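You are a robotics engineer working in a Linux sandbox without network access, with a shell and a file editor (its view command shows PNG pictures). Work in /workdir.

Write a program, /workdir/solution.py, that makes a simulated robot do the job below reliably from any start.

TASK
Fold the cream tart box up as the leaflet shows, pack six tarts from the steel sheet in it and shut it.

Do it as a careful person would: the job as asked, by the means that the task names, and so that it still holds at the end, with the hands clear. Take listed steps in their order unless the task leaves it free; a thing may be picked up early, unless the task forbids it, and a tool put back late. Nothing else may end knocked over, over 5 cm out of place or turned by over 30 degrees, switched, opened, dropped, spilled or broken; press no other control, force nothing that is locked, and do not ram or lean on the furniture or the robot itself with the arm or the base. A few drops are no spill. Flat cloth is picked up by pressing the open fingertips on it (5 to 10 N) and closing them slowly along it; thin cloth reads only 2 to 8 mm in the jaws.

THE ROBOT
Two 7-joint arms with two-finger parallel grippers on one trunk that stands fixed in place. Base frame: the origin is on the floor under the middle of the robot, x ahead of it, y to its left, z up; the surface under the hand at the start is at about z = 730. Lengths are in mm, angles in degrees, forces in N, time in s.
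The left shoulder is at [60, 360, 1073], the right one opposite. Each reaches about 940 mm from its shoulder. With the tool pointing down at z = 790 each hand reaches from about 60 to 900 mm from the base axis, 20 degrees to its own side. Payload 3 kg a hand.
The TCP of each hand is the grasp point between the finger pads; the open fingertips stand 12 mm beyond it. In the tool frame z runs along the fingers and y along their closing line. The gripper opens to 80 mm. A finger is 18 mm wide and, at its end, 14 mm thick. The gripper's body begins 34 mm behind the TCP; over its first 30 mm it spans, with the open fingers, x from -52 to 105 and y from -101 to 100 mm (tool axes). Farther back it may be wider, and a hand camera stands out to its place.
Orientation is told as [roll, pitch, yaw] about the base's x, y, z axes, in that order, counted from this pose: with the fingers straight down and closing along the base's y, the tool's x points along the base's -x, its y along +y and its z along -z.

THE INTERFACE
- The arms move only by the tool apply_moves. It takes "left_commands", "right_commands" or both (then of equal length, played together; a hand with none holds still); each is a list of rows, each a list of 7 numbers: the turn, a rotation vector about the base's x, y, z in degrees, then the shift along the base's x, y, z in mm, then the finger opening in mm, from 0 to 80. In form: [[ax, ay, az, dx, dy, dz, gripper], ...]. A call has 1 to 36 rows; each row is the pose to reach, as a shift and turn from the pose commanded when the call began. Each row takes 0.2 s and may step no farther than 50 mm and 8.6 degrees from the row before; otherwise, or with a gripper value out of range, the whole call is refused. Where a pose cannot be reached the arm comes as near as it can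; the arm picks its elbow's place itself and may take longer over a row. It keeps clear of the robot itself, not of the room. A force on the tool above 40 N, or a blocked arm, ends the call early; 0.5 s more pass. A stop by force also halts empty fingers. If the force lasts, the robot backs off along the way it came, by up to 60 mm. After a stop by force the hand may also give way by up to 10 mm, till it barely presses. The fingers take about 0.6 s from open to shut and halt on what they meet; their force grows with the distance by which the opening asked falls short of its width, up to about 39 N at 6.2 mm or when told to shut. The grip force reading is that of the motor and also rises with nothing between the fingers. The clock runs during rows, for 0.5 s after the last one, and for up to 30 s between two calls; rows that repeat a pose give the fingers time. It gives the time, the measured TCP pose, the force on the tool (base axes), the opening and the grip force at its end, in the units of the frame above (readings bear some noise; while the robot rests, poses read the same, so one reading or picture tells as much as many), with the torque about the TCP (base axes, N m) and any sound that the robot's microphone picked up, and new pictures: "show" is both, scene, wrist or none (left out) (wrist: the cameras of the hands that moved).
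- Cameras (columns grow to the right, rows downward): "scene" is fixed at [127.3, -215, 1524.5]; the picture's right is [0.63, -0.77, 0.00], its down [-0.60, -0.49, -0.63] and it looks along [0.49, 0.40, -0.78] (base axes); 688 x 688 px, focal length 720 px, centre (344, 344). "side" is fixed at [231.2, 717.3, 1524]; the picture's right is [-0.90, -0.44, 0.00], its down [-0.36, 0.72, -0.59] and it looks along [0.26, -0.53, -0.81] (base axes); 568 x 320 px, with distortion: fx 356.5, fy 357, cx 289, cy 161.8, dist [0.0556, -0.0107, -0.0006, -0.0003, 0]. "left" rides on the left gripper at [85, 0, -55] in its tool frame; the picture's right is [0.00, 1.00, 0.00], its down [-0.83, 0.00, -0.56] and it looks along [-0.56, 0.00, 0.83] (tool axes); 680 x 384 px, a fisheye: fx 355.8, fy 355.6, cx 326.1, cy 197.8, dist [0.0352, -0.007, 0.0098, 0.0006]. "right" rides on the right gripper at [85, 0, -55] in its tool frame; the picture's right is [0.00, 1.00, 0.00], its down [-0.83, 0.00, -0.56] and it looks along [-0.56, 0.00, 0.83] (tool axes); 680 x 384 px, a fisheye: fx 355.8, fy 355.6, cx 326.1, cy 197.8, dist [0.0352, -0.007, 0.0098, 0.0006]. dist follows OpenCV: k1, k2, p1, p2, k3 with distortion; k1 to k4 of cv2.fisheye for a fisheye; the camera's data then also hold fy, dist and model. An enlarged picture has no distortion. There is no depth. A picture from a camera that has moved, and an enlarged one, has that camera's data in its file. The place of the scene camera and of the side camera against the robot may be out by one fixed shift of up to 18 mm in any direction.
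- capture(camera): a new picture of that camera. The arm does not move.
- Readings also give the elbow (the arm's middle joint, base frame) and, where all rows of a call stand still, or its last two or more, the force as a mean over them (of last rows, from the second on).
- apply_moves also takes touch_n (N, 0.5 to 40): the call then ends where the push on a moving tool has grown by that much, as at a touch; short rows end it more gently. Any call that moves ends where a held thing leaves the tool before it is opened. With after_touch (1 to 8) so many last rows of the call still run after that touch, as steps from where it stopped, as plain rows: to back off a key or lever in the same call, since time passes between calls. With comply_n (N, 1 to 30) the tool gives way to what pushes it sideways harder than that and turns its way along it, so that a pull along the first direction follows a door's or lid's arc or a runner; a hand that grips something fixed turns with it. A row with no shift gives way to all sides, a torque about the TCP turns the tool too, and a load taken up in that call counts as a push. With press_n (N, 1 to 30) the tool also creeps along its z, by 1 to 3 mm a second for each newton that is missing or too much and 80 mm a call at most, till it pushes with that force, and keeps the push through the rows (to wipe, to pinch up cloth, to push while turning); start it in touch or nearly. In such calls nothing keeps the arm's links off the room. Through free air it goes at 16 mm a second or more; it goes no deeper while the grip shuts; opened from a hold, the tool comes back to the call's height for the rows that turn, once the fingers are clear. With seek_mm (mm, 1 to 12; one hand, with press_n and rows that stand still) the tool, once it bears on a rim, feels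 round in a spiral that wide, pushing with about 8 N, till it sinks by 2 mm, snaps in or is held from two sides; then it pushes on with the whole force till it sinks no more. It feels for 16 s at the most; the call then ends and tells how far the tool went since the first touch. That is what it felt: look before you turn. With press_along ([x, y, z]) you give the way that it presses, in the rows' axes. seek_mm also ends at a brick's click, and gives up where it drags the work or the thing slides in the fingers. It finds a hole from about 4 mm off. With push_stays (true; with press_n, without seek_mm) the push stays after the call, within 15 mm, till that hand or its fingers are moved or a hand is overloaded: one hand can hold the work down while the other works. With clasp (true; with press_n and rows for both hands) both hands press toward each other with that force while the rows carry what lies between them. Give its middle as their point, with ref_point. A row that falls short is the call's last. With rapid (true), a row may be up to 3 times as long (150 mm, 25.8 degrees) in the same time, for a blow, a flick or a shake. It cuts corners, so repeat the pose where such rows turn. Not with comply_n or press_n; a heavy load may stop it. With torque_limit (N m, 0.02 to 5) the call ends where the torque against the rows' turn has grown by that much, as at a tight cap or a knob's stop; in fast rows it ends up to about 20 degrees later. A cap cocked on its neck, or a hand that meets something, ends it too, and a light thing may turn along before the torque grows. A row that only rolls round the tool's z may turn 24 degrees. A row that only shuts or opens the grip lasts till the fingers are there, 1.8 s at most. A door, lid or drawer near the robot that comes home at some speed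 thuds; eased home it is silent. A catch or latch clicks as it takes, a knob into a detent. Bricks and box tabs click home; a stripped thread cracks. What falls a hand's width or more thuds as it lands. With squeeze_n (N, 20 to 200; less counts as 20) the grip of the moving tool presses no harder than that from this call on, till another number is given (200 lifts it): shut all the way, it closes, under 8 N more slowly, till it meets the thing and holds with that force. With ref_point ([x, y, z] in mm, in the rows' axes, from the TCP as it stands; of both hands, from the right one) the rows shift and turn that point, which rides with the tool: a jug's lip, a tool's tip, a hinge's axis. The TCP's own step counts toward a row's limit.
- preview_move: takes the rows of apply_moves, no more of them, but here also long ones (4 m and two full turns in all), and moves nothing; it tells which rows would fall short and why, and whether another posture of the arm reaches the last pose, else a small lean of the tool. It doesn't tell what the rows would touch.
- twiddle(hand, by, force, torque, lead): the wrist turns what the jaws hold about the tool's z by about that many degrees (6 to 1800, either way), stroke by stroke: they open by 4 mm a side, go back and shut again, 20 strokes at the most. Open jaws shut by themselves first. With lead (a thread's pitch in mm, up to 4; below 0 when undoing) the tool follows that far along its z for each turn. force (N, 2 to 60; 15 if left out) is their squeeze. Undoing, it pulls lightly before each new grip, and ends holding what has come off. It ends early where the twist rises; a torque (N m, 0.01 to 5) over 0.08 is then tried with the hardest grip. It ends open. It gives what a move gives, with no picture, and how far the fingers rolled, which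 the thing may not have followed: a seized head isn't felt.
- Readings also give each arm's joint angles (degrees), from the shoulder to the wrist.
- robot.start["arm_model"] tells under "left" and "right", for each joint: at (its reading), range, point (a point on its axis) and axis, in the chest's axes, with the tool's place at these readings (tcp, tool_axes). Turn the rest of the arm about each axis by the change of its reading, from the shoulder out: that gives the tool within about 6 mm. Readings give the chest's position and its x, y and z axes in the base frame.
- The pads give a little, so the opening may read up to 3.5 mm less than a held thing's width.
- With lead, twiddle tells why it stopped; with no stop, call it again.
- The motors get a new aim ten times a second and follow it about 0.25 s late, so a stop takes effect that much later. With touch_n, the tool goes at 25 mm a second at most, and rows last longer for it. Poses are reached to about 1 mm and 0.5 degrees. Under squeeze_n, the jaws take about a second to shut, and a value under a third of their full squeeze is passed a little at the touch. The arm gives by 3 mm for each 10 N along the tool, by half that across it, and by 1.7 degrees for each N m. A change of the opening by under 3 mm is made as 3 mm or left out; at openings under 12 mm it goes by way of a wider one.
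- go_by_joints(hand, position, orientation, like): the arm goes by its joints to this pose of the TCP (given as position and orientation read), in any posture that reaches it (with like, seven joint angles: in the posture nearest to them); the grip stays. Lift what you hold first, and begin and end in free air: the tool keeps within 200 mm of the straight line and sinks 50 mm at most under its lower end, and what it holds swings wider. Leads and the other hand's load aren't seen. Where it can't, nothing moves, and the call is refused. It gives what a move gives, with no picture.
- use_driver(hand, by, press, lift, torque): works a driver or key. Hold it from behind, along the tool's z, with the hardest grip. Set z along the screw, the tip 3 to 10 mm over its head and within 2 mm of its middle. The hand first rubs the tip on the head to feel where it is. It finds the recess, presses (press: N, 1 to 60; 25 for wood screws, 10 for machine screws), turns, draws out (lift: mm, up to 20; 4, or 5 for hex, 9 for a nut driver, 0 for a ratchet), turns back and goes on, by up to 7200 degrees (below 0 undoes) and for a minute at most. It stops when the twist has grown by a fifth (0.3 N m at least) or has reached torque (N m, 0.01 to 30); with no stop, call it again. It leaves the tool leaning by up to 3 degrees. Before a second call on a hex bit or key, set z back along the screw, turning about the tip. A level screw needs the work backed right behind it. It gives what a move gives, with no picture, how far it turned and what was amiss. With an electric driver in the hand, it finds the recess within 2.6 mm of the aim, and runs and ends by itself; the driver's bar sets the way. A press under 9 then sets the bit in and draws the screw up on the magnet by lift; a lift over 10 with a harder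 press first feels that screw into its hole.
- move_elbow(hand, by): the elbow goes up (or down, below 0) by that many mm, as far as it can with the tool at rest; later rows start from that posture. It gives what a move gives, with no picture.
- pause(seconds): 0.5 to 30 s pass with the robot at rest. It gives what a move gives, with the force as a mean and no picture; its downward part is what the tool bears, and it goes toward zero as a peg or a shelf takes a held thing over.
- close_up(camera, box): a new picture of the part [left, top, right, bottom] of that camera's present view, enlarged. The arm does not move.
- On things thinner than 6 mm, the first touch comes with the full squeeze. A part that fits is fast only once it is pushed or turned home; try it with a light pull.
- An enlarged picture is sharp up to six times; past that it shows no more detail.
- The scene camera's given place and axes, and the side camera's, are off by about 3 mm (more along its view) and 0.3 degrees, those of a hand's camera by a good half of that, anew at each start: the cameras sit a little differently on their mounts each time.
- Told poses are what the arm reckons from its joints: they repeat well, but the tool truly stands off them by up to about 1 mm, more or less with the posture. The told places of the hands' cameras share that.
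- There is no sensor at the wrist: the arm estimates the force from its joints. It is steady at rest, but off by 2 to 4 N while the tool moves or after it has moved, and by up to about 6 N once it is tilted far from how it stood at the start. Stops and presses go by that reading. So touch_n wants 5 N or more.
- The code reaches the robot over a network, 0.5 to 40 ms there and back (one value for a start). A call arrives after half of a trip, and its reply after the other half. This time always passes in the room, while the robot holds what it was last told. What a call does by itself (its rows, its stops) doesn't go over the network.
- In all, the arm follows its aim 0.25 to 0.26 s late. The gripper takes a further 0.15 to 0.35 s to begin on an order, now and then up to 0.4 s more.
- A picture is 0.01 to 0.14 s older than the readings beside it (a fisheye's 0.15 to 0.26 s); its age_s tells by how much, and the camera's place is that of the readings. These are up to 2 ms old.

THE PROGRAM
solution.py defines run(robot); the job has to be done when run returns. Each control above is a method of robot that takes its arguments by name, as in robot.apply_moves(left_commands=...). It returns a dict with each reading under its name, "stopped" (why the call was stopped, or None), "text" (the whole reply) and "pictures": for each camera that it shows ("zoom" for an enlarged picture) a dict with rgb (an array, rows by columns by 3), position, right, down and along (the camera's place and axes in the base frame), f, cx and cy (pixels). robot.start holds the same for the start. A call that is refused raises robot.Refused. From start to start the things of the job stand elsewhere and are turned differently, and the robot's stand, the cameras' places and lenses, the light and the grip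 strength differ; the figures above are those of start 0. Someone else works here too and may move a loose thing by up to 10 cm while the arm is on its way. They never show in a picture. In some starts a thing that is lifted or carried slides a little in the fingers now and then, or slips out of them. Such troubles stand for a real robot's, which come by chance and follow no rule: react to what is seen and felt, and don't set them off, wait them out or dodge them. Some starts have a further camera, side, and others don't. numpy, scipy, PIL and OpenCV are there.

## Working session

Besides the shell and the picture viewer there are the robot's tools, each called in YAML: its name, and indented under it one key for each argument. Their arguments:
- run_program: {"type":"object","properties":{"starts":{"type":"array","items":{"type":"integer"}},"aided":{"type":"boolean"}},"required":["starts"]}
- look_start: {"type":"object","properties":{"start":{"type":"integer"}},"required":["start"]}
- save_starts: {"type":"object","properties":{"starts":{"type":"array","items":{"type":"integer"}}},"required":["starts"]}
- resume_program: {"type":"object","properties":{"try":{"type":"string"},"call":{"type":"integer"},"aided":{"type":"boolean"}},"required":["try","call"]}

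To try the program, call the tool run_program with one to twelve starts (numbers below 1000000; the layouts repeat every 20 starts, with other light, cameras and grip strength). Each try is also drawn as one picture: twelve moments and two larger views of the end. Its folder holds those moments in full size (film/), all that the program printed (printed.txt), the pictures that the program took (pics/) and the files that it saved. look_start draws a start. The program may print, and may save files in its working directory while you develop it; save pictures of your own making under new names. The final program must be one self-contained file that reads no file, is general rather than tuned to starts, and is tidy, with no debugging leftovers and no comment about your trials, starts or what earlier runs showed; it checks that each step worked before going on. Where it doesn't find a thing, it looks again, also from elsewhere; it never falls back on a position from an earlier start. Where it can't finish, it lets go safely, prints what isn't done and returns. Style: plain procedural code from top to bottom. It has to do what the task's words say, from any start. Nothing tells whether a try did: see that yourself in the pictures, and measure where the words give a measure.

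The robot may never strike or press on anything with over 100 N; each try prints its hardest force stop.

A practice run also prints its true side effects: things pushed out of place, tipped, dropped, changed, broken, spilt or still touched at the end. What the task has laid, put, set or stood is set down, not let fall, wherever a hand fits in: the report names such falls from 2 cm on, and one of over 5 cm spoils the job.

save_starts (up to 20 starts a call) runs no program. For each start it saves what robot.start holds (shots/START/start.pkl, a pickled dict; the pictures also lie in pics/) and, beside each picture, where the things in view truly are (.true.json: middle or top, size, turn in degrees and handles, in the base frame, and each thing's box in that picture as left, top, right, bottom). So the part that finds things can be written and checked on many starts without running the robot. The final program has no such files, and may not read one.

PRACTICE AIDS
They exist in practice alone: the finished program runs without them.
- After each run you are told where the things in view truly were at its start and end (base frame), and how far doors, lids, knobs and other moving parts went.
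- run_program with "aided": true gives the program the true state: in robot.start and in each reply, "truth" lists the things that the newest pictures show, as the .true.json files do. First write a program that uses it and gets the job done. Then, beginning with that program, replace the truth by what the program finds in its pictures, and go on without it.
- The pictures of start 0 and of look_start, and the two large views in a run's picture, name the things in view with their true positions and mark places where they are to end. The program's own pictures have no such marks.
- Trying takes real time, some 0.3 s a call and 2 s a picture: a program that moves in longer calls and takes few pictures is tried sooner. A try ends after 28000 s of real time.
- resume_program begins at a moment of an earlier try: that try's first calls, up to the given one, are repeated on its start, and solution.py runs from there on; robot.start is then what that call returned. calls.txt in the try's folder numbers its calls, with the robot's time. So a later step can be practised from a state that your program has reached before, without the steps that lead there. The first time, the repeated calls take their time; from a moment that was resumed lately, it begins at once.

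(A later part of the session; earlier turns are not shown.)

```bash
cd /workdir && cat src/e_fold.py
```

```text
# ---------------------------------------------------------------- folding

def press_down(hand, pin, newtons=24):
    """Pin the card to the table."""
    work(hand, [raised(pin, 3)], mm=15)
    S['pinning'] = hand
    idle = reading(hand, 'contact_force')[2]
    depth = 0.29 * newtons
    work(hand, [raised(pin, -depth)], mm=2.1)
    force = max(reading(hand, 'contact_force')[2] - idle, 1)
    work(hand, [raised(pin, -depth * np.clip(newtons / force, 1, 2))], mm=2.1)
    S['pinned at'] = measured(hand)[0]


def follow_pin(hand):
    """Allow for the card having slid as far as the pinning hand has given way."""
    (dx, dy, _), S['pinned at'] = measured(hand)[0] - S['pinned at'], measured(hand)[0]
    S['box'] = {**S['box'], 'x': S['box']['x'] + dx, 'y': S['box']['y'] + dy}


def lift_off(hand, pin):
    """Take the pinning hand off the card and raise both hands clear of it."""
    work(hand, [raised(pin, 4)], mm=4)
    S['pinning'] = None
    let_go()


def skim_height(hand, pose, gap):
    """Feel for the table under a pose of height 0. Gives the aim at which the fingertips clear it by a gap."""
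    work(hand, [raised(pose, 2.5)], mm=15)
    work(hand, [raised(pose, -2.2)], mm=0.7)
    z = tip_height(hand) + gap
    work(hand, [raised(pose, z)] * 3)
    return 2 * z - tip_height(hand)


def push_edge(hand, pose, out):
    """From a pose at an edge, push on it with about 17 N. Gives how far the aim then lies beyond the edge."""
    idle = box_force(hand) @ out
    for depth in (7, 9, 11, 13):
        work(hand, [(pose[0] - out * depth, *pose[1:])], mm=2.2)
        if box_force(hand) @ out - idle > 15:
            break
    return depth


def flap(name, hand, crease, out, length, opening, top, hold, pin):
    """A flap that one hand bends to an angle and holds there for some seconds, while the other pins the card."""
    return {'name': name, 'hand': hand, 'crease': np.array([*crease, 0.0]), 'out': out, 'length': length,
            'opening': opening, 'top': top, 'hold': hold, 'pin': pin}


def pin_at(x, y, camera_side, lean=0):
    return at((x, y, CARD), leaning(camera_side, lean), 80, (9 * np.sign(lean), 0, TIP[2]))


SIDES = [flap('left side', 'left', (91.5, 25), X, 45, 60, 147, 20, pin_at(-62, -40, -X, 18)),
         flap('right side', 'right', (-91.5, -25), -X, 45, 60, 147, 20, pin_at(62, 40, X))]
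WINGS = [flap('left wing', 'left', (86.6, 205), X, 37, 36, 155, 12, pin_at(-58, 205, -X, 18)),
         flap('right wing', 'right', (-86.6, 205), -X, 37, 36, 155, 12, pin_at(64, 230, X, 18))]
TUCK = flap('tuck', 'left', (0, 264.5), Y, 36.5, 60, 116, 12, pin_at(0, 133, -Y, 20))
BACK = flap('back wall', 'left', (0, 76.5), Y, 188, 60, 90, 8, on_side('right', 12, 0, -25))


def by_flap(part, distance, z, lean=0):
    """The inner edges of the fingertips at a distance out from a flap's crease and at a height."""
    return at(part['crease'] + part['out'] * distance + Z * z, leaning(part['out'], lean), part['opening'], TIP_FRONT)


def under_flap(part, angle, overlap=9):
    """The fingers behind the edge of a flap that stands at an angle."""
    lean = min(15, 178 - angle)
    slope, length = max(angle, 90 - lean), part['length']
    if angle < 90:
        overlap = min(overlap, (length * sin(angle) - 2 - 18 * sin(lean)) / sin(slope))
    return by_flap(part, length * cos(angle) + CARD / 2 * sin(angle) - overlap * cos(slope),
                   length * sin(angle) + CARD / 2 * (1 - cos(angle)) - overlap * sin(slope), lean)


def pinned(hand, pin, poses):
    """The stances of a fold: a hand at each of its poses while the other is on the card, and lifted before and after."""
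    return ([{hand: poses[0], OTHER[hand]: raised(pin, 75)}] + [{hand: pose, OTHER[hand]: pin} for pose in poses]
            + [{hand: poses[-1], OTHER[hand]: raised(pin, 85)}])


def flap_stances(part):
    edge = part['length'] + 5
    return pinned(part['hand'], part['pin'], [by_flap(part, edge, 75), by_flap(part, edge, 0), by_flap(part, edge, 7, 15),
                                              under_flap(part, part['top']), by_flap(part, 26, 85)])


def fold_flap(part):
    """Push on the flap's edge and lift it by friction, get under it, bend it well over and hold it."""
    hand, pinning, length = part['hand'], OTHER[part['hand']], part['length']
    hover({hand: by_flap(part, length + 5, 75), pinning: raised(part['pin'], 72)}, ahead=flap_stances(part))
    press_down(pinning, part['pin'])
    z = skim_height(hand, by_flap(part, length + 5, 0), 0.7)
    depth = push_edge(hand, by_flap(part, length, z), part['out'])
    work(hand, [by_flap(part, length * cos(angle) - depth, z + length * sin(angle), min(15, 2.3 * angle))
                for angle in np.r_[1, 2.5, 4, 6, 8, 11:56:4, 55, 55, 55, 55, 55]])
    work(hand, [by_flap(part, length * cos(angle) + out, length * sin(angle), 15) for angle, out in ((48, -5), (42, 2), (30, 8))]
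         + [by_flap(part, length + 7, 7, 15)], mm=5)
    follow_pin(pinning)
    work(hand, [by_flap(part, length - 3, 6.5, 15)], mm=3)
    work(hand, [under_flap(part, angle) for angle in np.r_[24:61:4, np.linspace(67, part['top'], 13)]])
    pause(part['hold'])
    work(hand, [under_flap(part, angle) for angle in np.linspace(part['top'] - 10, 70, 8)]
         + [by_flap(part, 22, 45, 8), by_flap(part, 26, 75)])
    lift_off(pinning, part['pin'])


def ear(side, end, hand, pin):
    return {'name': f'{side} {end} ear', 'hand': hand, 'x': SIDE[side], 'y': 1 if end == 'back' else -1, 'pin': pin}


EARS = [ear('right', 'back', 'right', pin_at(25, 240, Y, 20)), ear('left', 'back', 'left', pin_at(-64, -107, -X)),
        ear('right', 'front', 'right', pin_at(64, 170, X)), ear('left', 'front', 'right', pin_at(64, 170, X))]


# An ear's angle, and how far in from the side and out from the ear's crease the fingertips then are.
EAR_WAY = np.array([(-25, -25, 45), (-10, -20.4, 59), (6, -5, 59.4), (25, 9, 55), (48, 22, 46), (62, 27, 39), (74, 31.5, 32.7),
                    (86, 33.5, 26), (105, 32.5, 17.8), (120, 29, 11.5), (135, 23.5, 6.1), (143, 20.5, 3.7)]).T


def behind_ear(part, angle, z=14):
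    """The nearly shut fingers behind an ear that is turned in by an angle."""
    inward, outward = (np.interp(angle, EAR_WAY[0], way) for way in EAR_WAY[1:])
    axes = leaning(-X, -part['x'] * np.interp(angle, [50, 90], [20, 0]))
    return at((part['x'] * (91.5 - inward), part['y'] * (73.5 + outward), z), axes, 4)


def ear_stances(part):
    turning = [behind_ear(part, angle) for angle in (-15, 10, 50, 90, 138)]
    return pinned(part['hand'], part['pin'], [behind_ear(part, -25, 80), *turning, behind_ear(part, 62, 85)])


def fold_ear(part):
    hand, pinning = part['hand'], OTHER[part['hand']]
    hover({hand: behind_ear(part, -25, 80), pinning: raised(part['pin'], 72)}, ahead=ear_stances(part))
    press_down(pinning, part['pin'], 16)
    work(hand, [behind_ear(part, -25)], mm=15)
    work(hand, [behind_ear(part, angle) for angle in np.r_[-10:138:10, 138]])
    pause(8)
    work(hand, [behind_ear(part, angle) for angle in np.r_[125:62:-15, 62]] + [behind_ear(part, 62, 75)])
    lift_off(pinning, part['pin'])


FRONT_PIN = pin_at(25, 106, Y, 20)
FRONT_CREASE, FRONT_EDGE = -76.5, -170.2


def by_front(x, y, z, lean=0, opening=38):
    """The outer face of the finger that is nearer to the box, at its tip."""
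    return at((x, y, z), rot(X, lean) @ leaning(-X), opening, (0, opening / 2 + 14, TIP[2]))


def front_stances():
    return pinned('right', FRONT_PIN, [by_front(-18, FRONT_EDGE - 14, 80, 0, 14), by_front(-18, FRONT_EDGE - 8, 0, 0, 14),
                                       by_front(-68, FRONT_EDGE - 14, 5.5), rolling(90, 20), rolling(90, 55),
                                       by_front(-68, -38, 10), pinching(-74, 90, 30)])


def lift_front_edge():
    z = skim_height('right', by_front(-18, FRONT_EDGE - 4, 0, 0, 14), 0.6)
    radius = FRONT_CREASE - FRONT_EDGE - push_edge('right', by_front(-18, FRONT_EDGE, z, 0, 14), -Y)
    work('right', [by_front(-18, FRONT_CREASE - np.sqrt(radius ** 2 - h ** 2), z + h, min(10, 1.8 * h), 14)
                   for h in (0.7, 2, 3.5, 5.5, 8, 11, 14, 18, 22, 26, 30, 35, 40, 45, 50)])
    work('right', [by_front(-18, FRONT_CREASE - np.sqrt(93.8 ** 2 - h ** 2), h - 9, 10, 14) for h in (45, 35, 25)]
         + [by_front(-18, FRONT_EDGE - 8, 6, 10, 14)], mm=8)


def rolling(wall, curl):
    """The fingertip near the inner wall's end, with the front wall at an angle and the rest curled in by another."""
    return by_front(-68, FRONT_CREASE - 45.2 * cos(wall) - 40 * cos(wall + curl) - CARD / 2 * sin(wall + curl),
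                    1.5 + 45.2 * sin(wall) + 40 * sin(wall + curl) - CARD / 2 * cos(wall + curl), 10)


def propping(wall):
    """The rear finger behind the front wall at an angle, with the other finger over the curled inner wall."""
    place = (-68, FRONT_CREASE - 38 * cos(wall) - CARD / 2 * sin(wall), 1.5 + 38 * sin(wall))
    return at(place, rot(X, 10 + 0.7 * (90 - wall)) @ leaning(-X), 38, (0, -19, TIP[2]))


def rolling_way(curl):
    """Poses that raise the front wall and turn the inner wall down, from as far as it is curled already."""
    down = [(h, np.interp(h, [15, 37], [0, 10])) for h in (53, 49, 45, 41, 37, 33, 29, 25, 20, 15, 10)]
    if curl > 90:
        return ([raised(propping(42), 45)] + [propping(a) for a in range(42, 91, 6)]
                + [by_front(-68, np.interp(h, [25, 45], [-36, -28]), h, lean) for h, lean in down[2:]])
    outside = by_front(-68, FRONT_EDGE - 14, 5.5)
    if curl < 15:
        up = [by_front(-68, FRONT_CREASE - 96.5 * cos(a) - CARD / 2 * sin(a) + 1.5, max(5.5, 96.5 * sin(a) - 9.5),
                       np.interp(a, [10, 30], [0, 10])) for a in np.r_[6:51:4, 55:91:5]]
    else:
        up = [rolling(a, min(curl, 70)) for a in np.linspace(10, 90, 17)]
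    return ([opened(outside, 14), outside, outside] + up + [rolling(90, a) for a in np.arange(7.5, 76, 7.5) if a > curl]
            + [by_front(-68, -38.5, h, lean) for h, lean in down])


def pinching(y, z, opening):
    return at((-68, y, z), leaning(-X), opening)


def roll_front():
    """Raise the front wall, roll the inner wall over the ears, pinch it shut and stroke its tabs down into the slots."""
    box = S['box']
    hover({'right': by_front(-18, FRONT_EDGE - 14, 80, 0, 14), 'left': raised(FRONT_PIN, 75)}, ahead=front_stances())
    press_down('left', FRONT_PIN)
    if box.get('front wall', 0) < 20:
        lift_front_edge()
    work('right', rolling_way(box.get('wall top', 0) + box.get('inner wall', 0)), mm=15, soft=2)
    work('right', [pinching(-65.5, 10, 25)] * 4, soft=2, squeeze_n=200)
    for z in (10, 12, 14, 16, 18, 18):
        gap = S['reply']['right_finger_gap']
        if gap > 14:
            work('right', [pinching(-79.8 + gap / 2, z, gap - 7)] * 4, soft=2)
    work('right', [pinching(-73.5, 16, 0)] * 4, soft=2)
    work('right', [pinching(-73.5, 15, 7.5)] * 3, soft=2)
    work('right', [pinching(-73.5, 3.5, 7.5)], mm=1.5, soft=2)
    work('right', [pinching(-74, 6, 30)] * 4 + [pinching(-74, 25, 30)], mm=15)
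    lift_off('left', FRONT_PIN)


def on_rim(z):
    return at((0, -70, z), leaning(-Y), 80)


def press_front():
    """Press the rolled wall down over both its tabs."""
    hover({'right': on_rim(80)})
    work('right', [on_rim(53)], mm=15)
    work('right', [on_rim(39)] * 3, mm=1.5)
    work('right', [on_rim(53)], mm=4)
    work('right', [on_rim(90)], mm=20)


def back_stances():
    return pinned('left', BACK['pin'], [by_flap(BACK, 215, 75), by_flap(BACK, 215, 0), by_flap(BACK, 203, 12, 15),
                                        under_flap(BACK, 90, 15), by_flap(BACK, 205, 215, 15)])


def raise_back():
    """Lift the lid at its far end and swing it up with the back wall, while the other hand holds a side."""
    hover({'left': by_flap(BACK, 215, 75), 'right': on_side('right', 80, y=-25)}, ahead=back_stances())
    pinch_side('right', -25)
    work('right', [BACK['pin']], mm=1.5)
    z = skim_height('left', by_flap(BACK, 215, 0), 1.2)
    work('left', [by_flap(BACK, 194, z)], mm=6)
    work('left', [by_flap(BACK, 185.4, z)], mm=2.2)
    work('left', [by_flap(BACK, 185.4 * cos(angle), z + 185.4 * sin(angle), min(15, 2 * angle))
                  for angle in np.r_[0.4, 1, 2, 3, 4, 6, 8, 10:41:3]])
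    work('left', [by_flap(BACK, 185.4 * cos(angle), z + 185.4 * sin(angle), 15) for angle in (35, 30, 25, 20, 15, 10, 6)]
         + [by_flap(BACK, 203, 12, 15)])
    work('left', [under_flap(BACK, angle, 15) for angle in np.r_[8:65:4, 66:91:4]])
    pause(BACK['hold'])
    work('left', [under_flap(BACK, angle, 15) for angle in range(84, 35, -6)] + [by_flap(BACK, 205, 95, 15), by_flap(BACK, 205, 215, 15)])
    release_side('right', -25)
```

```bash
cd /workdir && cat src/c_plan.py src/d_look.py
```

```text
# ---------------------------------------------------------------- where there is room to work

HAND_BODY = np.array([(x, y, -34) for x in (-32, 32) for y in (-101, 0, 101)]
                     + [(105, -18, -40), (105, 18, -40), (-52, 0, -40)], float)
STAND_FRONT, STAND_TOP = 165.0, 740.0
UPPER_ARM, FOREARM, FOREARM_BEND, WRIST_OFFSET = 326.6, 392.8, 12.1, 88.0
BALL_RADII = np.array([42, 33, 53, 55, 55, 60, 64, 64])
TILTS = (0, 26)
ORIGIN = {'x': 0.0, 'y': 0.0, 'yaw': 0.0}


def leaflet_distance(points):
    x, y, yaw = S['leaflet']
    dx, dy, height = points[..., 0] - x, points[..., 1] - y, points[..., 2] - TABLE
    depth, across = dx * cos(yaw) + dy * sin(yaw), dy * cos(yaw) - dx * sin(yaw)
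    return np.maximum(np.maximum(height * sin(20) - depth * cos(20), abs(across) - 210), height - 265)


def sheet_distance(points):
    (x, y), (length, width), yaw = S['sheet']
    dx, dy = points[..., 0] - x, points[..., 1] - y
    along, across = dx * cos(yaw) + dy * sin(yaw), dy * cos(yaw) - dx * sin(yaw)
    return np.maximum(np.maximum(abs(along) - length / 2, abs(across) - width / 2) - 46, (points[..., 2] - TABLE - S['sheet top']) * 3)


def clearance(points):
    """How far sets of points keep from the leaflet, the sheet with its tarts and the wall."""
    return np.minimum(np.minimum(leaflet_distance(points), sheet_distance(points)), S['wall'] - points[..., 1]).min(-1)


def placed(points, places):
    """Points of the box frame in the base frame, for each of many places (x, y, yaw) of the box."""
    points = np.asarray(points, np.float32)
    x, y, yaw = np.asarray(places, np.float32).T[..., None]
    c, s = cos(yaw), sin(yaw)
    return np.stack(np.broadcast_arrays(x + points[:, 0] * c - points[:, 1] * s,
                                        y + points[:, 0] * s + points[:, 1] * c, points[:, 2] + TABLE), -1)


def box_margin(places):
    """Room around the box as it is folded now, with its base well on the table."""
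    corners = np.vstack(list(panel_corners({**S['box'], **ORIGIN}).values()))
    hull = cv2.convexHull(corners[:, :2].astype(np.float32))[:, 0]
    rim = np.vstack([np.linspace(a, b, int(np.linalg.norm(b - a) / 60) + 1, endpoint=False)
                     for a, b in zip(hull, np.roll(hull, -1, 0))])
    points = placed(np.c_[rim, np.zeros(len(rim))], places)
    on_table = placed([(0, 0, 0), (0, 70, 0)], places)[..., 0].min(1) - S['edge'] - 35
    return np.min([clearance(points), points[..., 0].min(1) - STAND_FRONT, on_table], 0)


def units(vectors):
    return vectors / np.linalg.norm(vectors, axis=-1, keepdims=True)


def dot(a, b):
    return (a * b).sum(-1, keepdims=True)


def arm_shape(hand, tcp, axes, tilt):
    """The arm at each of many hand poses, with its elbow up or tilted outward by an angle.

    Gives the elbow, balls that stand for forearm, wrist and hand, and how far the joints keep from their ends.
    """
    shoulder, down = S['shoulder'][hand], axes[..., 2]
    wrist = tcp + axes @ WRIST
    home = units(shoulder - wrist - down * dot(shoulder - wrist, down))
    swing = np.zeros((len(tcp), 1))
    for step in (45, 22.5, 11, 6, 3, 0):
        back = home * cos(swing) + np.cross(down, home) * sin(swing)
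        end, right = wrist + WRIST_OFFSET * back, np.cross(back, down)
        span = np.linalg.norm(end - shoulder, axis=-1, keepdims=True)
        line = (end - shoulder) / span
        level = units(np.cross(Z, line))
        up = np.cross(line, level) * cos(tilt) + level * sin(tilt * SIDE[hand])
        bend = np.degrees(np.arccos(np.clip((span ** 2 + FOREARM ** 2 - UPPER_ARM ** 2) / (2 * span * FOREARM), -1, 1)))
        forearm = up * sin(bend + FOREARM_BEND) - line * cos(bend + FOREARM_BEND)
        swing -= step * np.sign(dot(forearm, right))
    balls = [end + 86 * right, end + 86 * right + 70 * forearm, end - 15 * right, wrist - 36 * down, wrist + 64 * down,
             end + 230 * forearm, tcp + axes @ (25, 35, -67), tcp + axes @ (25, -35, -67)]
    twist = np.degrees(np.arctan2(dot(axes[..., 0], right), dot(axes[..., 0], back)))
    spare = [715 - span, np.hypot(*(end - shoulder).T[:2])[:, None] - 218, 80 - abs(swing),
             160 - abs(wrapped(twist * SIDE[hand] + 45))]
    return end + FOREARM * (up * sin(bend) - line * cos(bend)), np.stack(balls, 1), np.min(spare, 0)[:, 0]


def stance_margin(stance, places, tilt):
    """Room and reach for the arms, with their hands at poses of the box frame and the left elbow tilted."""
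    margins, arms = [], []
    for hand, (tcp, axes, opening) in stance.items():
        fingers = [(0, side * (opening / 2 + 14), TIP[2]) for side in (-1, 1)]
        points = placed(tcp + np.vstack([fingers, HAND_BODY]) @ axes.T, places)
        frame = placed(np.vstack([tcp, tcp + axes.T]), places)
        elbow, balls, spare = arm_shape(hand, frame[:, 0], (frame[:, 1:] - frame[:, :1]).swapaxes(1, 2), tilt * (hand == 'left'))
        arms.append(balls)
        margins += [clearance(points), np.maximum(points[..., 0] - STAND_FRONT, 3 * (points[..., 2] - STAND_TOP - 10)).min(1) - 20,
                    spare, S['wall'] - elbow[:, 1] - 80,
                    (np.minimum(leaflet_distance(balls), S['wall'] - balls[..., 1]) - BALL_RADII)[:, :6].min(1)]
        if (tcp + axes @ TIP)[2] < 5:
            margins.append(points[:, :2, 0].min(1) - S['edge'])
    if len(arms) == 2:
        apart = np.linalg.norm(arms[0][:, :, None] - arms[1][:, None], axis=-1) - BALL_RADII - BALL_RADII[:, None]
        margins.append(apart.min((1, 2)) - 15)
    return np.min(margins, 0)


def work_margin(stances, places, tilt=0):
    """The least room that the box and the arms have at each place. A stance gives a pose for one or both hands."""
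    places = np.asarray(places)
    margins = box_margin(places)
    for stance in stances:
        hopeful = margins > max(min(margins.max(), 0) - 40, -100)
        if hopeful.any():
            margins[hopeful] = np.minimum(margins[hopeful], stance_margin(stance, places[hopeful], tilt))
    return margins


def box_place():
    return np.array([S['box'][name] for name in PLACE])


def lattice(low, high, steps):
    return np.stack(np.meshgrid(*[np.arange(a, b + 1, s) for a, b, s in zip(low, high, steps)], indexing='ij'), -1)


def tilted_margins(stances, places):
    """Room for the stances at each tilt of the left elbow, where more than 20 mm counts no more and a tilt costs some."""
    return np.array([np.minimum(work_margin(stances, places, tilt), 20) - 0.35 * tilt for tilt in TILTS])


def step_margin(stances, yaws, places):
    """Room for a step with the box's turn in a range, away from places where the arms have fallen short."""
    places = np.asarray(places)
    shunned = [np.linalg.norm((places - place) * [1, 1, 3], axis=1) - 40 for place in S['shunned']]
    turn = 20 + 1.5 * np.minimum(places[:, 2] - yaws[0], yaws[1] - places[:, 2])
    return np.min([tilted_margins(stances, places).max(0), turn, *shunned], 0)


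def best_place(stances, later, yaws):
    """A near place with room for the stances, if possible also for the later ones, and how much room that is."""
    places = lattice((S['edge'] + 40, -40, yaws[0] - 10), (S['edge'] + 400, 400, yaws[1] + 10), (15, 15, 5)).reshape(-1, 3)
    for _ in range(2):
        margins = step_margin(stances, yaws, places)
        near_best = margins > margins.max() - 12
        places, margins = places[near_best], margins[near_best]
        worth = (margins + 0.4 * np.maximum(tilted_margins(later, places).max(0), -20)
                 - 0.02 * np.linalg.norm((places - box_place()) * [1, 1, 3], axis=1))
        place, margin = places[worth.argmax()], margins[worth.argmax()]
        places = place + lattice((-12, -12, -4), (12, 12, 4), (3, 3, 1)).reshape(-1, 3)
    return place, margin


def plan_path(goal, stances):
    """Closely spaced places from the box's own to the goal, along the way that has the most room."""
    start, steps = box_place(), np.array([10, 10, 4.0])
    low = np.minimum(start, goal) - [110, 110, 12]
    places = lattice(low, np.maximum(start, goal) + [110, 110, 12], steps)
    index = np.arange(places[..., 0].size).reshape(places.shape[:3])
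    places = places.reshape(-1, 3)
    cost = 1 + (np.maximum(0, 22 - work_margin(stances, places)) / 6) ** 2
    sources, targets, weights = [], [], []
    for step in list(np.ndindex(3, 3, 3))[:13]:
        step = np.array(step) - 1
        a = index[tuple(slice(max(0, -d), n - max(0, d)) for d, n in zip(step, index.shape))].ravel()
        b = index[tuple(slice(max(0, d), n - max(0, -d)) for d, n in zip(step, index.shape))].ravel()
        sources.append(a)
        targets.append(b)
        weights.append(np.linalg.norm(step) * (cost[a] + cost[b]))
    graph = csr_matrix((np.concatenate(weights), (np.concatenate(sources), np.concatenate(targets))), (len(places),) * 2)
    first, last = (index[tuple(np.round((p - low) / steps).astype(int))] for p in (start, goal))
    toward_goal = dijkstra(graph, directed=False, indices=last, return_predecessors=True)[1]
    nodes = [first]
    while nodes[-1] != last:
        nodes.append(toward_goal[nodes[-1]])
    path = np.vstack([start, places[nodes[1:-1]], goal])
    for _ in range(3):
        path[1:-1] = (path[:-2] + 2 * path[1:-1] + path[2:]) / 4
    return path


# ---------------------------------------------------------------- keeping track of the box

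def parked(hand):
    return above(370, min(S.get('wall', 650) - 155, 600), 340, -90) if hand == 'left' else above(420, -170, 290, 90)


def let_go():
    """Free both hands from whatever they touch and lift them clear. A pinning hand holds the card down till last."""
    for _ in range(3):
        pinning, S['pinning'] = S['pinning'], None
        ways = {}
        for hand in HANDS:
            position, axes, opening = S['aim'][hand]
            gap = S['reply'][hand + '_finger_gap']
            loose = position, axes, min(gap + 24, 80) if S['reply'][hand + '_finger_force'] > 1 else opening
            rise = max(0, 90 - tip_height(hand))
            ways[hand] = [loose] * 4 + [raised(loose, rise / 5), raised(loose, rise)]
        with suppress(Trouble):
            if pinning:
                move(pinning, [raised((*measured(pinning), 80), CARD - 3 - tip_height(pinning))], mm=2)
                move(OTHER[pinning], ways.pop(OTHER[pinning]), mm=15)
            return move_both(ways, mm=15)


def drawn_in(hand, pose, by=150):
    """A pose shifted toward the hand's own shoulder, as far as the arm can fold."""
    home = (S['shoulder'][hand] - pose[0]) * [1, 1, 0]
    return pose[0] + unit(home) * np.clip(np.linalg.norm(home) - 440, 0, by), pose[1], pose[2]


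def draw_back(hand):
    """Raise an arm's elbow and take its hand to its parking place."""
    with suppress(S['robot'].Refused):
        S['reply'] = S['robot'].move_elbow(hand=hand, by=250)
    pose = S['aim'][hand]
    move(hand, [drawn_in(hand, pose) if hand == 'right' else raised(drawn_in(hand, pose, 30), max(0, 200 - tip_height(hand)))])
    go({hand: parked(hand)}, 280)
    set_posture(hand)


def lift_to(goals):
    """Bring hands to goals high over the table, one by one where they are in each other's way."""
    for order in ((), HANDS[::-1], HANDS, HANDS[::-1]):
        try:
            for hand in order:
                draw_back(hand)
            if max(tip_height(hand) for hand in HANDS) < 120:
                move('right', [drawn_in('right', S['aim']['right'])])
            go(goals, 280 if order else 200)
            break
        except Trouble as trouble:
            print('On lifting the hands:', trouble)
            let_go()
    else:
        raise Unfinished('the hands cannot be lifted clear')
    for hand in goals:
        set_posture(hand)


def overview():
    """A picture of the box from each hand, high on either side of it."""
    corners = np.vstack(list(panel_corners(S['box']).values()))
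    x, y, _ = (corners.min(0) + corners.max(0)) / 2
    x, y = np.clip(x, 380, 560), np.clip(y, 0, 340)
    lift_to({'left': above(x, y + 135, 280, -90), 'right': above(x, y - 135, 280, 90)})
    S['views'] = [snap(hand) for hand in HANDS]
    return S['views']


def distance_moved(a, b):
    return np.linalg.norm((to_world([(0, -100, 0), (0, 200, 0)], a) - to_world([(0, -100, 0), (0, 200, 0)], b)), axis=1).max()


def sprung_hinges(box):
    """The creases that have been bent and stand at whatever angle they have sprung back to."""
    walls = ['left side', 'right side', 'front wall', 'wall top', 'inner wall'] if box.get('inner wall', 0) < 90 else []
    return [name for name in walls + ['left wing', 'right wing', 'tuck', 'back wall', 'lid'] if box.get(name, 0) > 3]


def rated_fit(views, guess):
    """The box fitted from a guess: how well the pictures bear it out, whether that is enough, and the box."""
    box, agreeing, spread = fit(views, guess, sprung_hinges(guess), (10, 6, 4, 3))
    doubt = contradiction(views, box)
    return agreeing * (1 - 2 * doubt), agreeing > 60 and spread < 1.5 and doubt < 0.15, box


def locate(choices=({},)):
    """Look where the box is and, if a hand got to work on it, which set of hinge angles it has. Gives how far it has moved."""
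    before, choices = S['box'], choices if S['at work'] else [{}]
    for span in (0, 24, 60, 60):
        views = overview()
        expected = {**before, **choices[0]}
        found = search(views, expected, before['yaw'] + np.arange(-span, span + 1, 4)) if span else expected
        places = [before, fit(views, found)[0]]
        guesses = [scan_hinges(views, place, choices) for place in places]
        if span:
            guesses += [{**place, **choice} for place in places for choice in choices]
        _, enough, S['box'] = max((rated_fit(views, guess) for guess in guesses), key=lambda rating: rating[0])
        if enough:
            return distance_moved(before, S['box'])
        if not span:
            S['box'] = before
    raise Unfinished('the box cannot be made out')


def confirm_place():
    """Make sure from where the hands are that the box is still where it was seen."""
    views = [snap(hand) for hand in HANDS]
    box, _, spread = fit(views, S['box'], sprung_hinges(S['box']))
    doubted = S.pop('doubted', None)
    confirmed = doubted and distance_moved(doubted, S['box']) < 3
    if not confirmed and (distance_moved(box, S['box']) > 5 + 3 * min(spread, 4) or contradiction(views, box) > 0.35):
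        S['doubted'] = S['box']
        raise Trouble('the box seems to have moved')


def hover(stance, height=200, ahead=()):
    """Bring hands to poses just over the box; make sure that it has not moved and that the stances ahead can be reached.

    Of two hands the right one comes in low from its own side, under the left arm, whose elbow may be tilted out of its way.
    """
    S['at work'] = False
    goals = {hand: world(pose) for hand, pose in stance.items()}
    if len(goals) == 2:
        tilt = TILTS[tilted_margins(ahead, [box_place()]).argmax()]
        go({'left': raised(goals['left'], 65 if tilt else 0), 'right': drawn_in('right', goals['right'])}, height)
        if tilt:
            set_posture('left', tilt)
        height = 0
    go(goals, height)
    confirm_place()
    if ahead:
        check_reach(ahead)
    S['at work'] = True


def gather_tarts(views):
    """The tarts that the views show, each from the camera that is most nearly over it."""
    sightings = [(np.linalg.norm(tart - view['position'][:2]), tuple(tart)) for view in views for tart in find_tarts(view)]
    tarts = []
    for distance, tart in sorted(sightings):
        if distance < 420 and tart[1] > S['mat end'] - 15 and all(np.linalg.norm(other - tart) > 30 for other in tarts):
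            tarts.append(np.array(tart))
    return tarts


def survey():
    """Find the flat blank, the tarts and the bounds of the table, and calibrate the hand cameras on the blank."""
    for x, apart in ((480, 0), (400, -70), (540, 50)):
        lift_to({'left': above(x, 420 + apart, 290, -90), 'right': above(x, -150 - apart, 290, 90)})
        fresh = [snap(hand) for hand in HANDS]
        S['box'] = fit(fresh, search(fresh, ORIGIN, np.arange(-180, 180, 5)))[0]
        if contradiction(fresh, S['box']) < 0.3:
            break
    else:
        raise Unfinished('the blank is not to be seen')
    for _ in range(3):
        blank = overview()
        x, y, _ = to_world((0, 60, 0))
        x = np.clip(x - 70, 370, 480)
        lift_to({'left': above(x, min(y + 130, 480), 280, -10), 'right': above(x, y - 150, 280, 20)})
        blank += [snap(hand) for hand in HANDS]
        box = calibrate(blank, fit(blank, S['box'])[0])
        if contradiction(blank, box) < 0.1:
            break
        S['mount'] = {hand: np.zeros(7) for hand in HANDS}
        S['box'] = fit(blank[2:], search(blank[2:], box, box['yaw'] + np.arange(-40, 41, 4)))[0]
    S['box'] = box
    views = fresh + blank + [view_of(hand, S['robot'].start['pictures'][hand]) for hand in HANDS]
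    find_bounds(views)
    for x, y in ((420, -100), (560, -100), (480, 150)):
        if len(gather_tarts(views)) >= 6:
            break
        lift_to({'left': parked('left'), 'right': above(x, y, 280, 90)})
        views.append(snap('right'))
    tarts = gather_tarts(views)
    if len(tarts) < 4:
        raise Unfinished('the tarts are not to be seen')
    S['sheet'] = cv2.minAreaRect(np.float32(tarts))
    S['sheet top'] = 26
    find_leaflet(views)


# ---------------------------------------------------------------- moving the box

def on_card(x, y, camera_side):
    return at((x, y, CARD), leaning(camera_side), 14)


def on_side(hand, z=16, opening=None, y=20):
    """Astride the side wall that is nearer to the hand."""
    if opening is None:
        opening = 36 if S['box'].get(hand + ' side', 0) > 70 else 80
    return at((92 * SIDE[hand], y, z), leaning(Y * SIDE[hand]), opening)


SLIDE_GRIPS = [{'left': on_card(*left, left_side), 'right': on_card(*right, right_side)}
               for left, right in (((118, 100), (-118, -103)), ((118, 100), (-20, -150)), ((20, 200), (20, -150)),
                                   ((40, 100), (-118, -103)), ((-20, 100), (-20, -150)))
               for left_side in (X, Y) for right_side in (-X, -Y)]


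def along_path(pose, path):
    return [world(pose, dict(zip(PLACE, place))) for place in path]


def slide(goal):
    """Slide the flat blank to a place under the fingertips of both hands."""
    line = np.linspace(box_place(), goal, 6)
    grip = max(SLIDE_GRIPS, key=lambda g: min(work_margin([g], line).min(), 15))
    path = plan_path(goal, [grip])
    hover({hand: raised(pose, 70) for hand, pose in grip.items()})
    move_both({hand: [world(raised(pose, 4))] for hand, pose in grip.items()}, mm=15)
    move_both({hand: [world(raised(pose, -2.5))] for hand, pose in grip.items()}, mm=1.8)
    move_both({hand: along_path(raised(pose, -2.5), path) for hand, pose in grip.items()}, mm=6, degrees=1.2)
    S['box'] = {**S['box'], **dict(zip(PLACE, goal))}
    move_both({hand: [world(raised(pose, z)) for z in (4, 12, 80)] for hand, pose in grip.items()})


def pinch_side(hand, y=20):
    work(hand, [on_side(hand, y=y)], mm=15)
    work(hand, [on_side(hand, opening=0, y=y)] * 5, squeeze_n=25)
    if S['reply'][hand + '_finger_gap'] < 0.8:
        raise Trouble('the side wall is not between the fingers')


def release_side(hand, y=20):
    work(hand, [on_side(hand, opening=0, y=y)] + [on_side(hand, y=y)] * 4 + [on_side(hand, 90, y=y)], mm=20)


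def carry(goal, hands):
    """Take the box by a side wall and lead it over the table to a place."""
    line = np.linspace(box_place(), goal, 6)
    hand = max(hands, key=lambda h: stance_margin({h: on_side(h)}, line, 0).min())
    path = plan_path(goal, [{hand: on_side(hand)}])
    lift_to({OTHER[hand]: parked(OTHER[hand])})
    hover({hand: on_side(hand, 75)})
    pinch_side(hand)
    move(hand, along_path(on_side(hand, 17.5, 0), path), mm=12, degrees=4)
    S['box'] = {**S['box'], **dict(zip(PLACE, goal))}
    release_side(hand)


def make_room(stances, later, yaws):
    """Move the box, if need be, to where the hands have room for their stances."""
    for attempt in range(5):
        room = step_margin(stances, yaws, [box_place()])[0] + 2 * attempt
        if room >= 5:
            return
        goal, best = best_place(stances, later, yaws)
        if room >= best - 5:
            return
        upright = [hand for hand in HANDS if S['box'].get(hand + ' side', 0) > 36]
        if upright:
            carry(goal, upright)
        else:
            slide(goal)
        locate()
```

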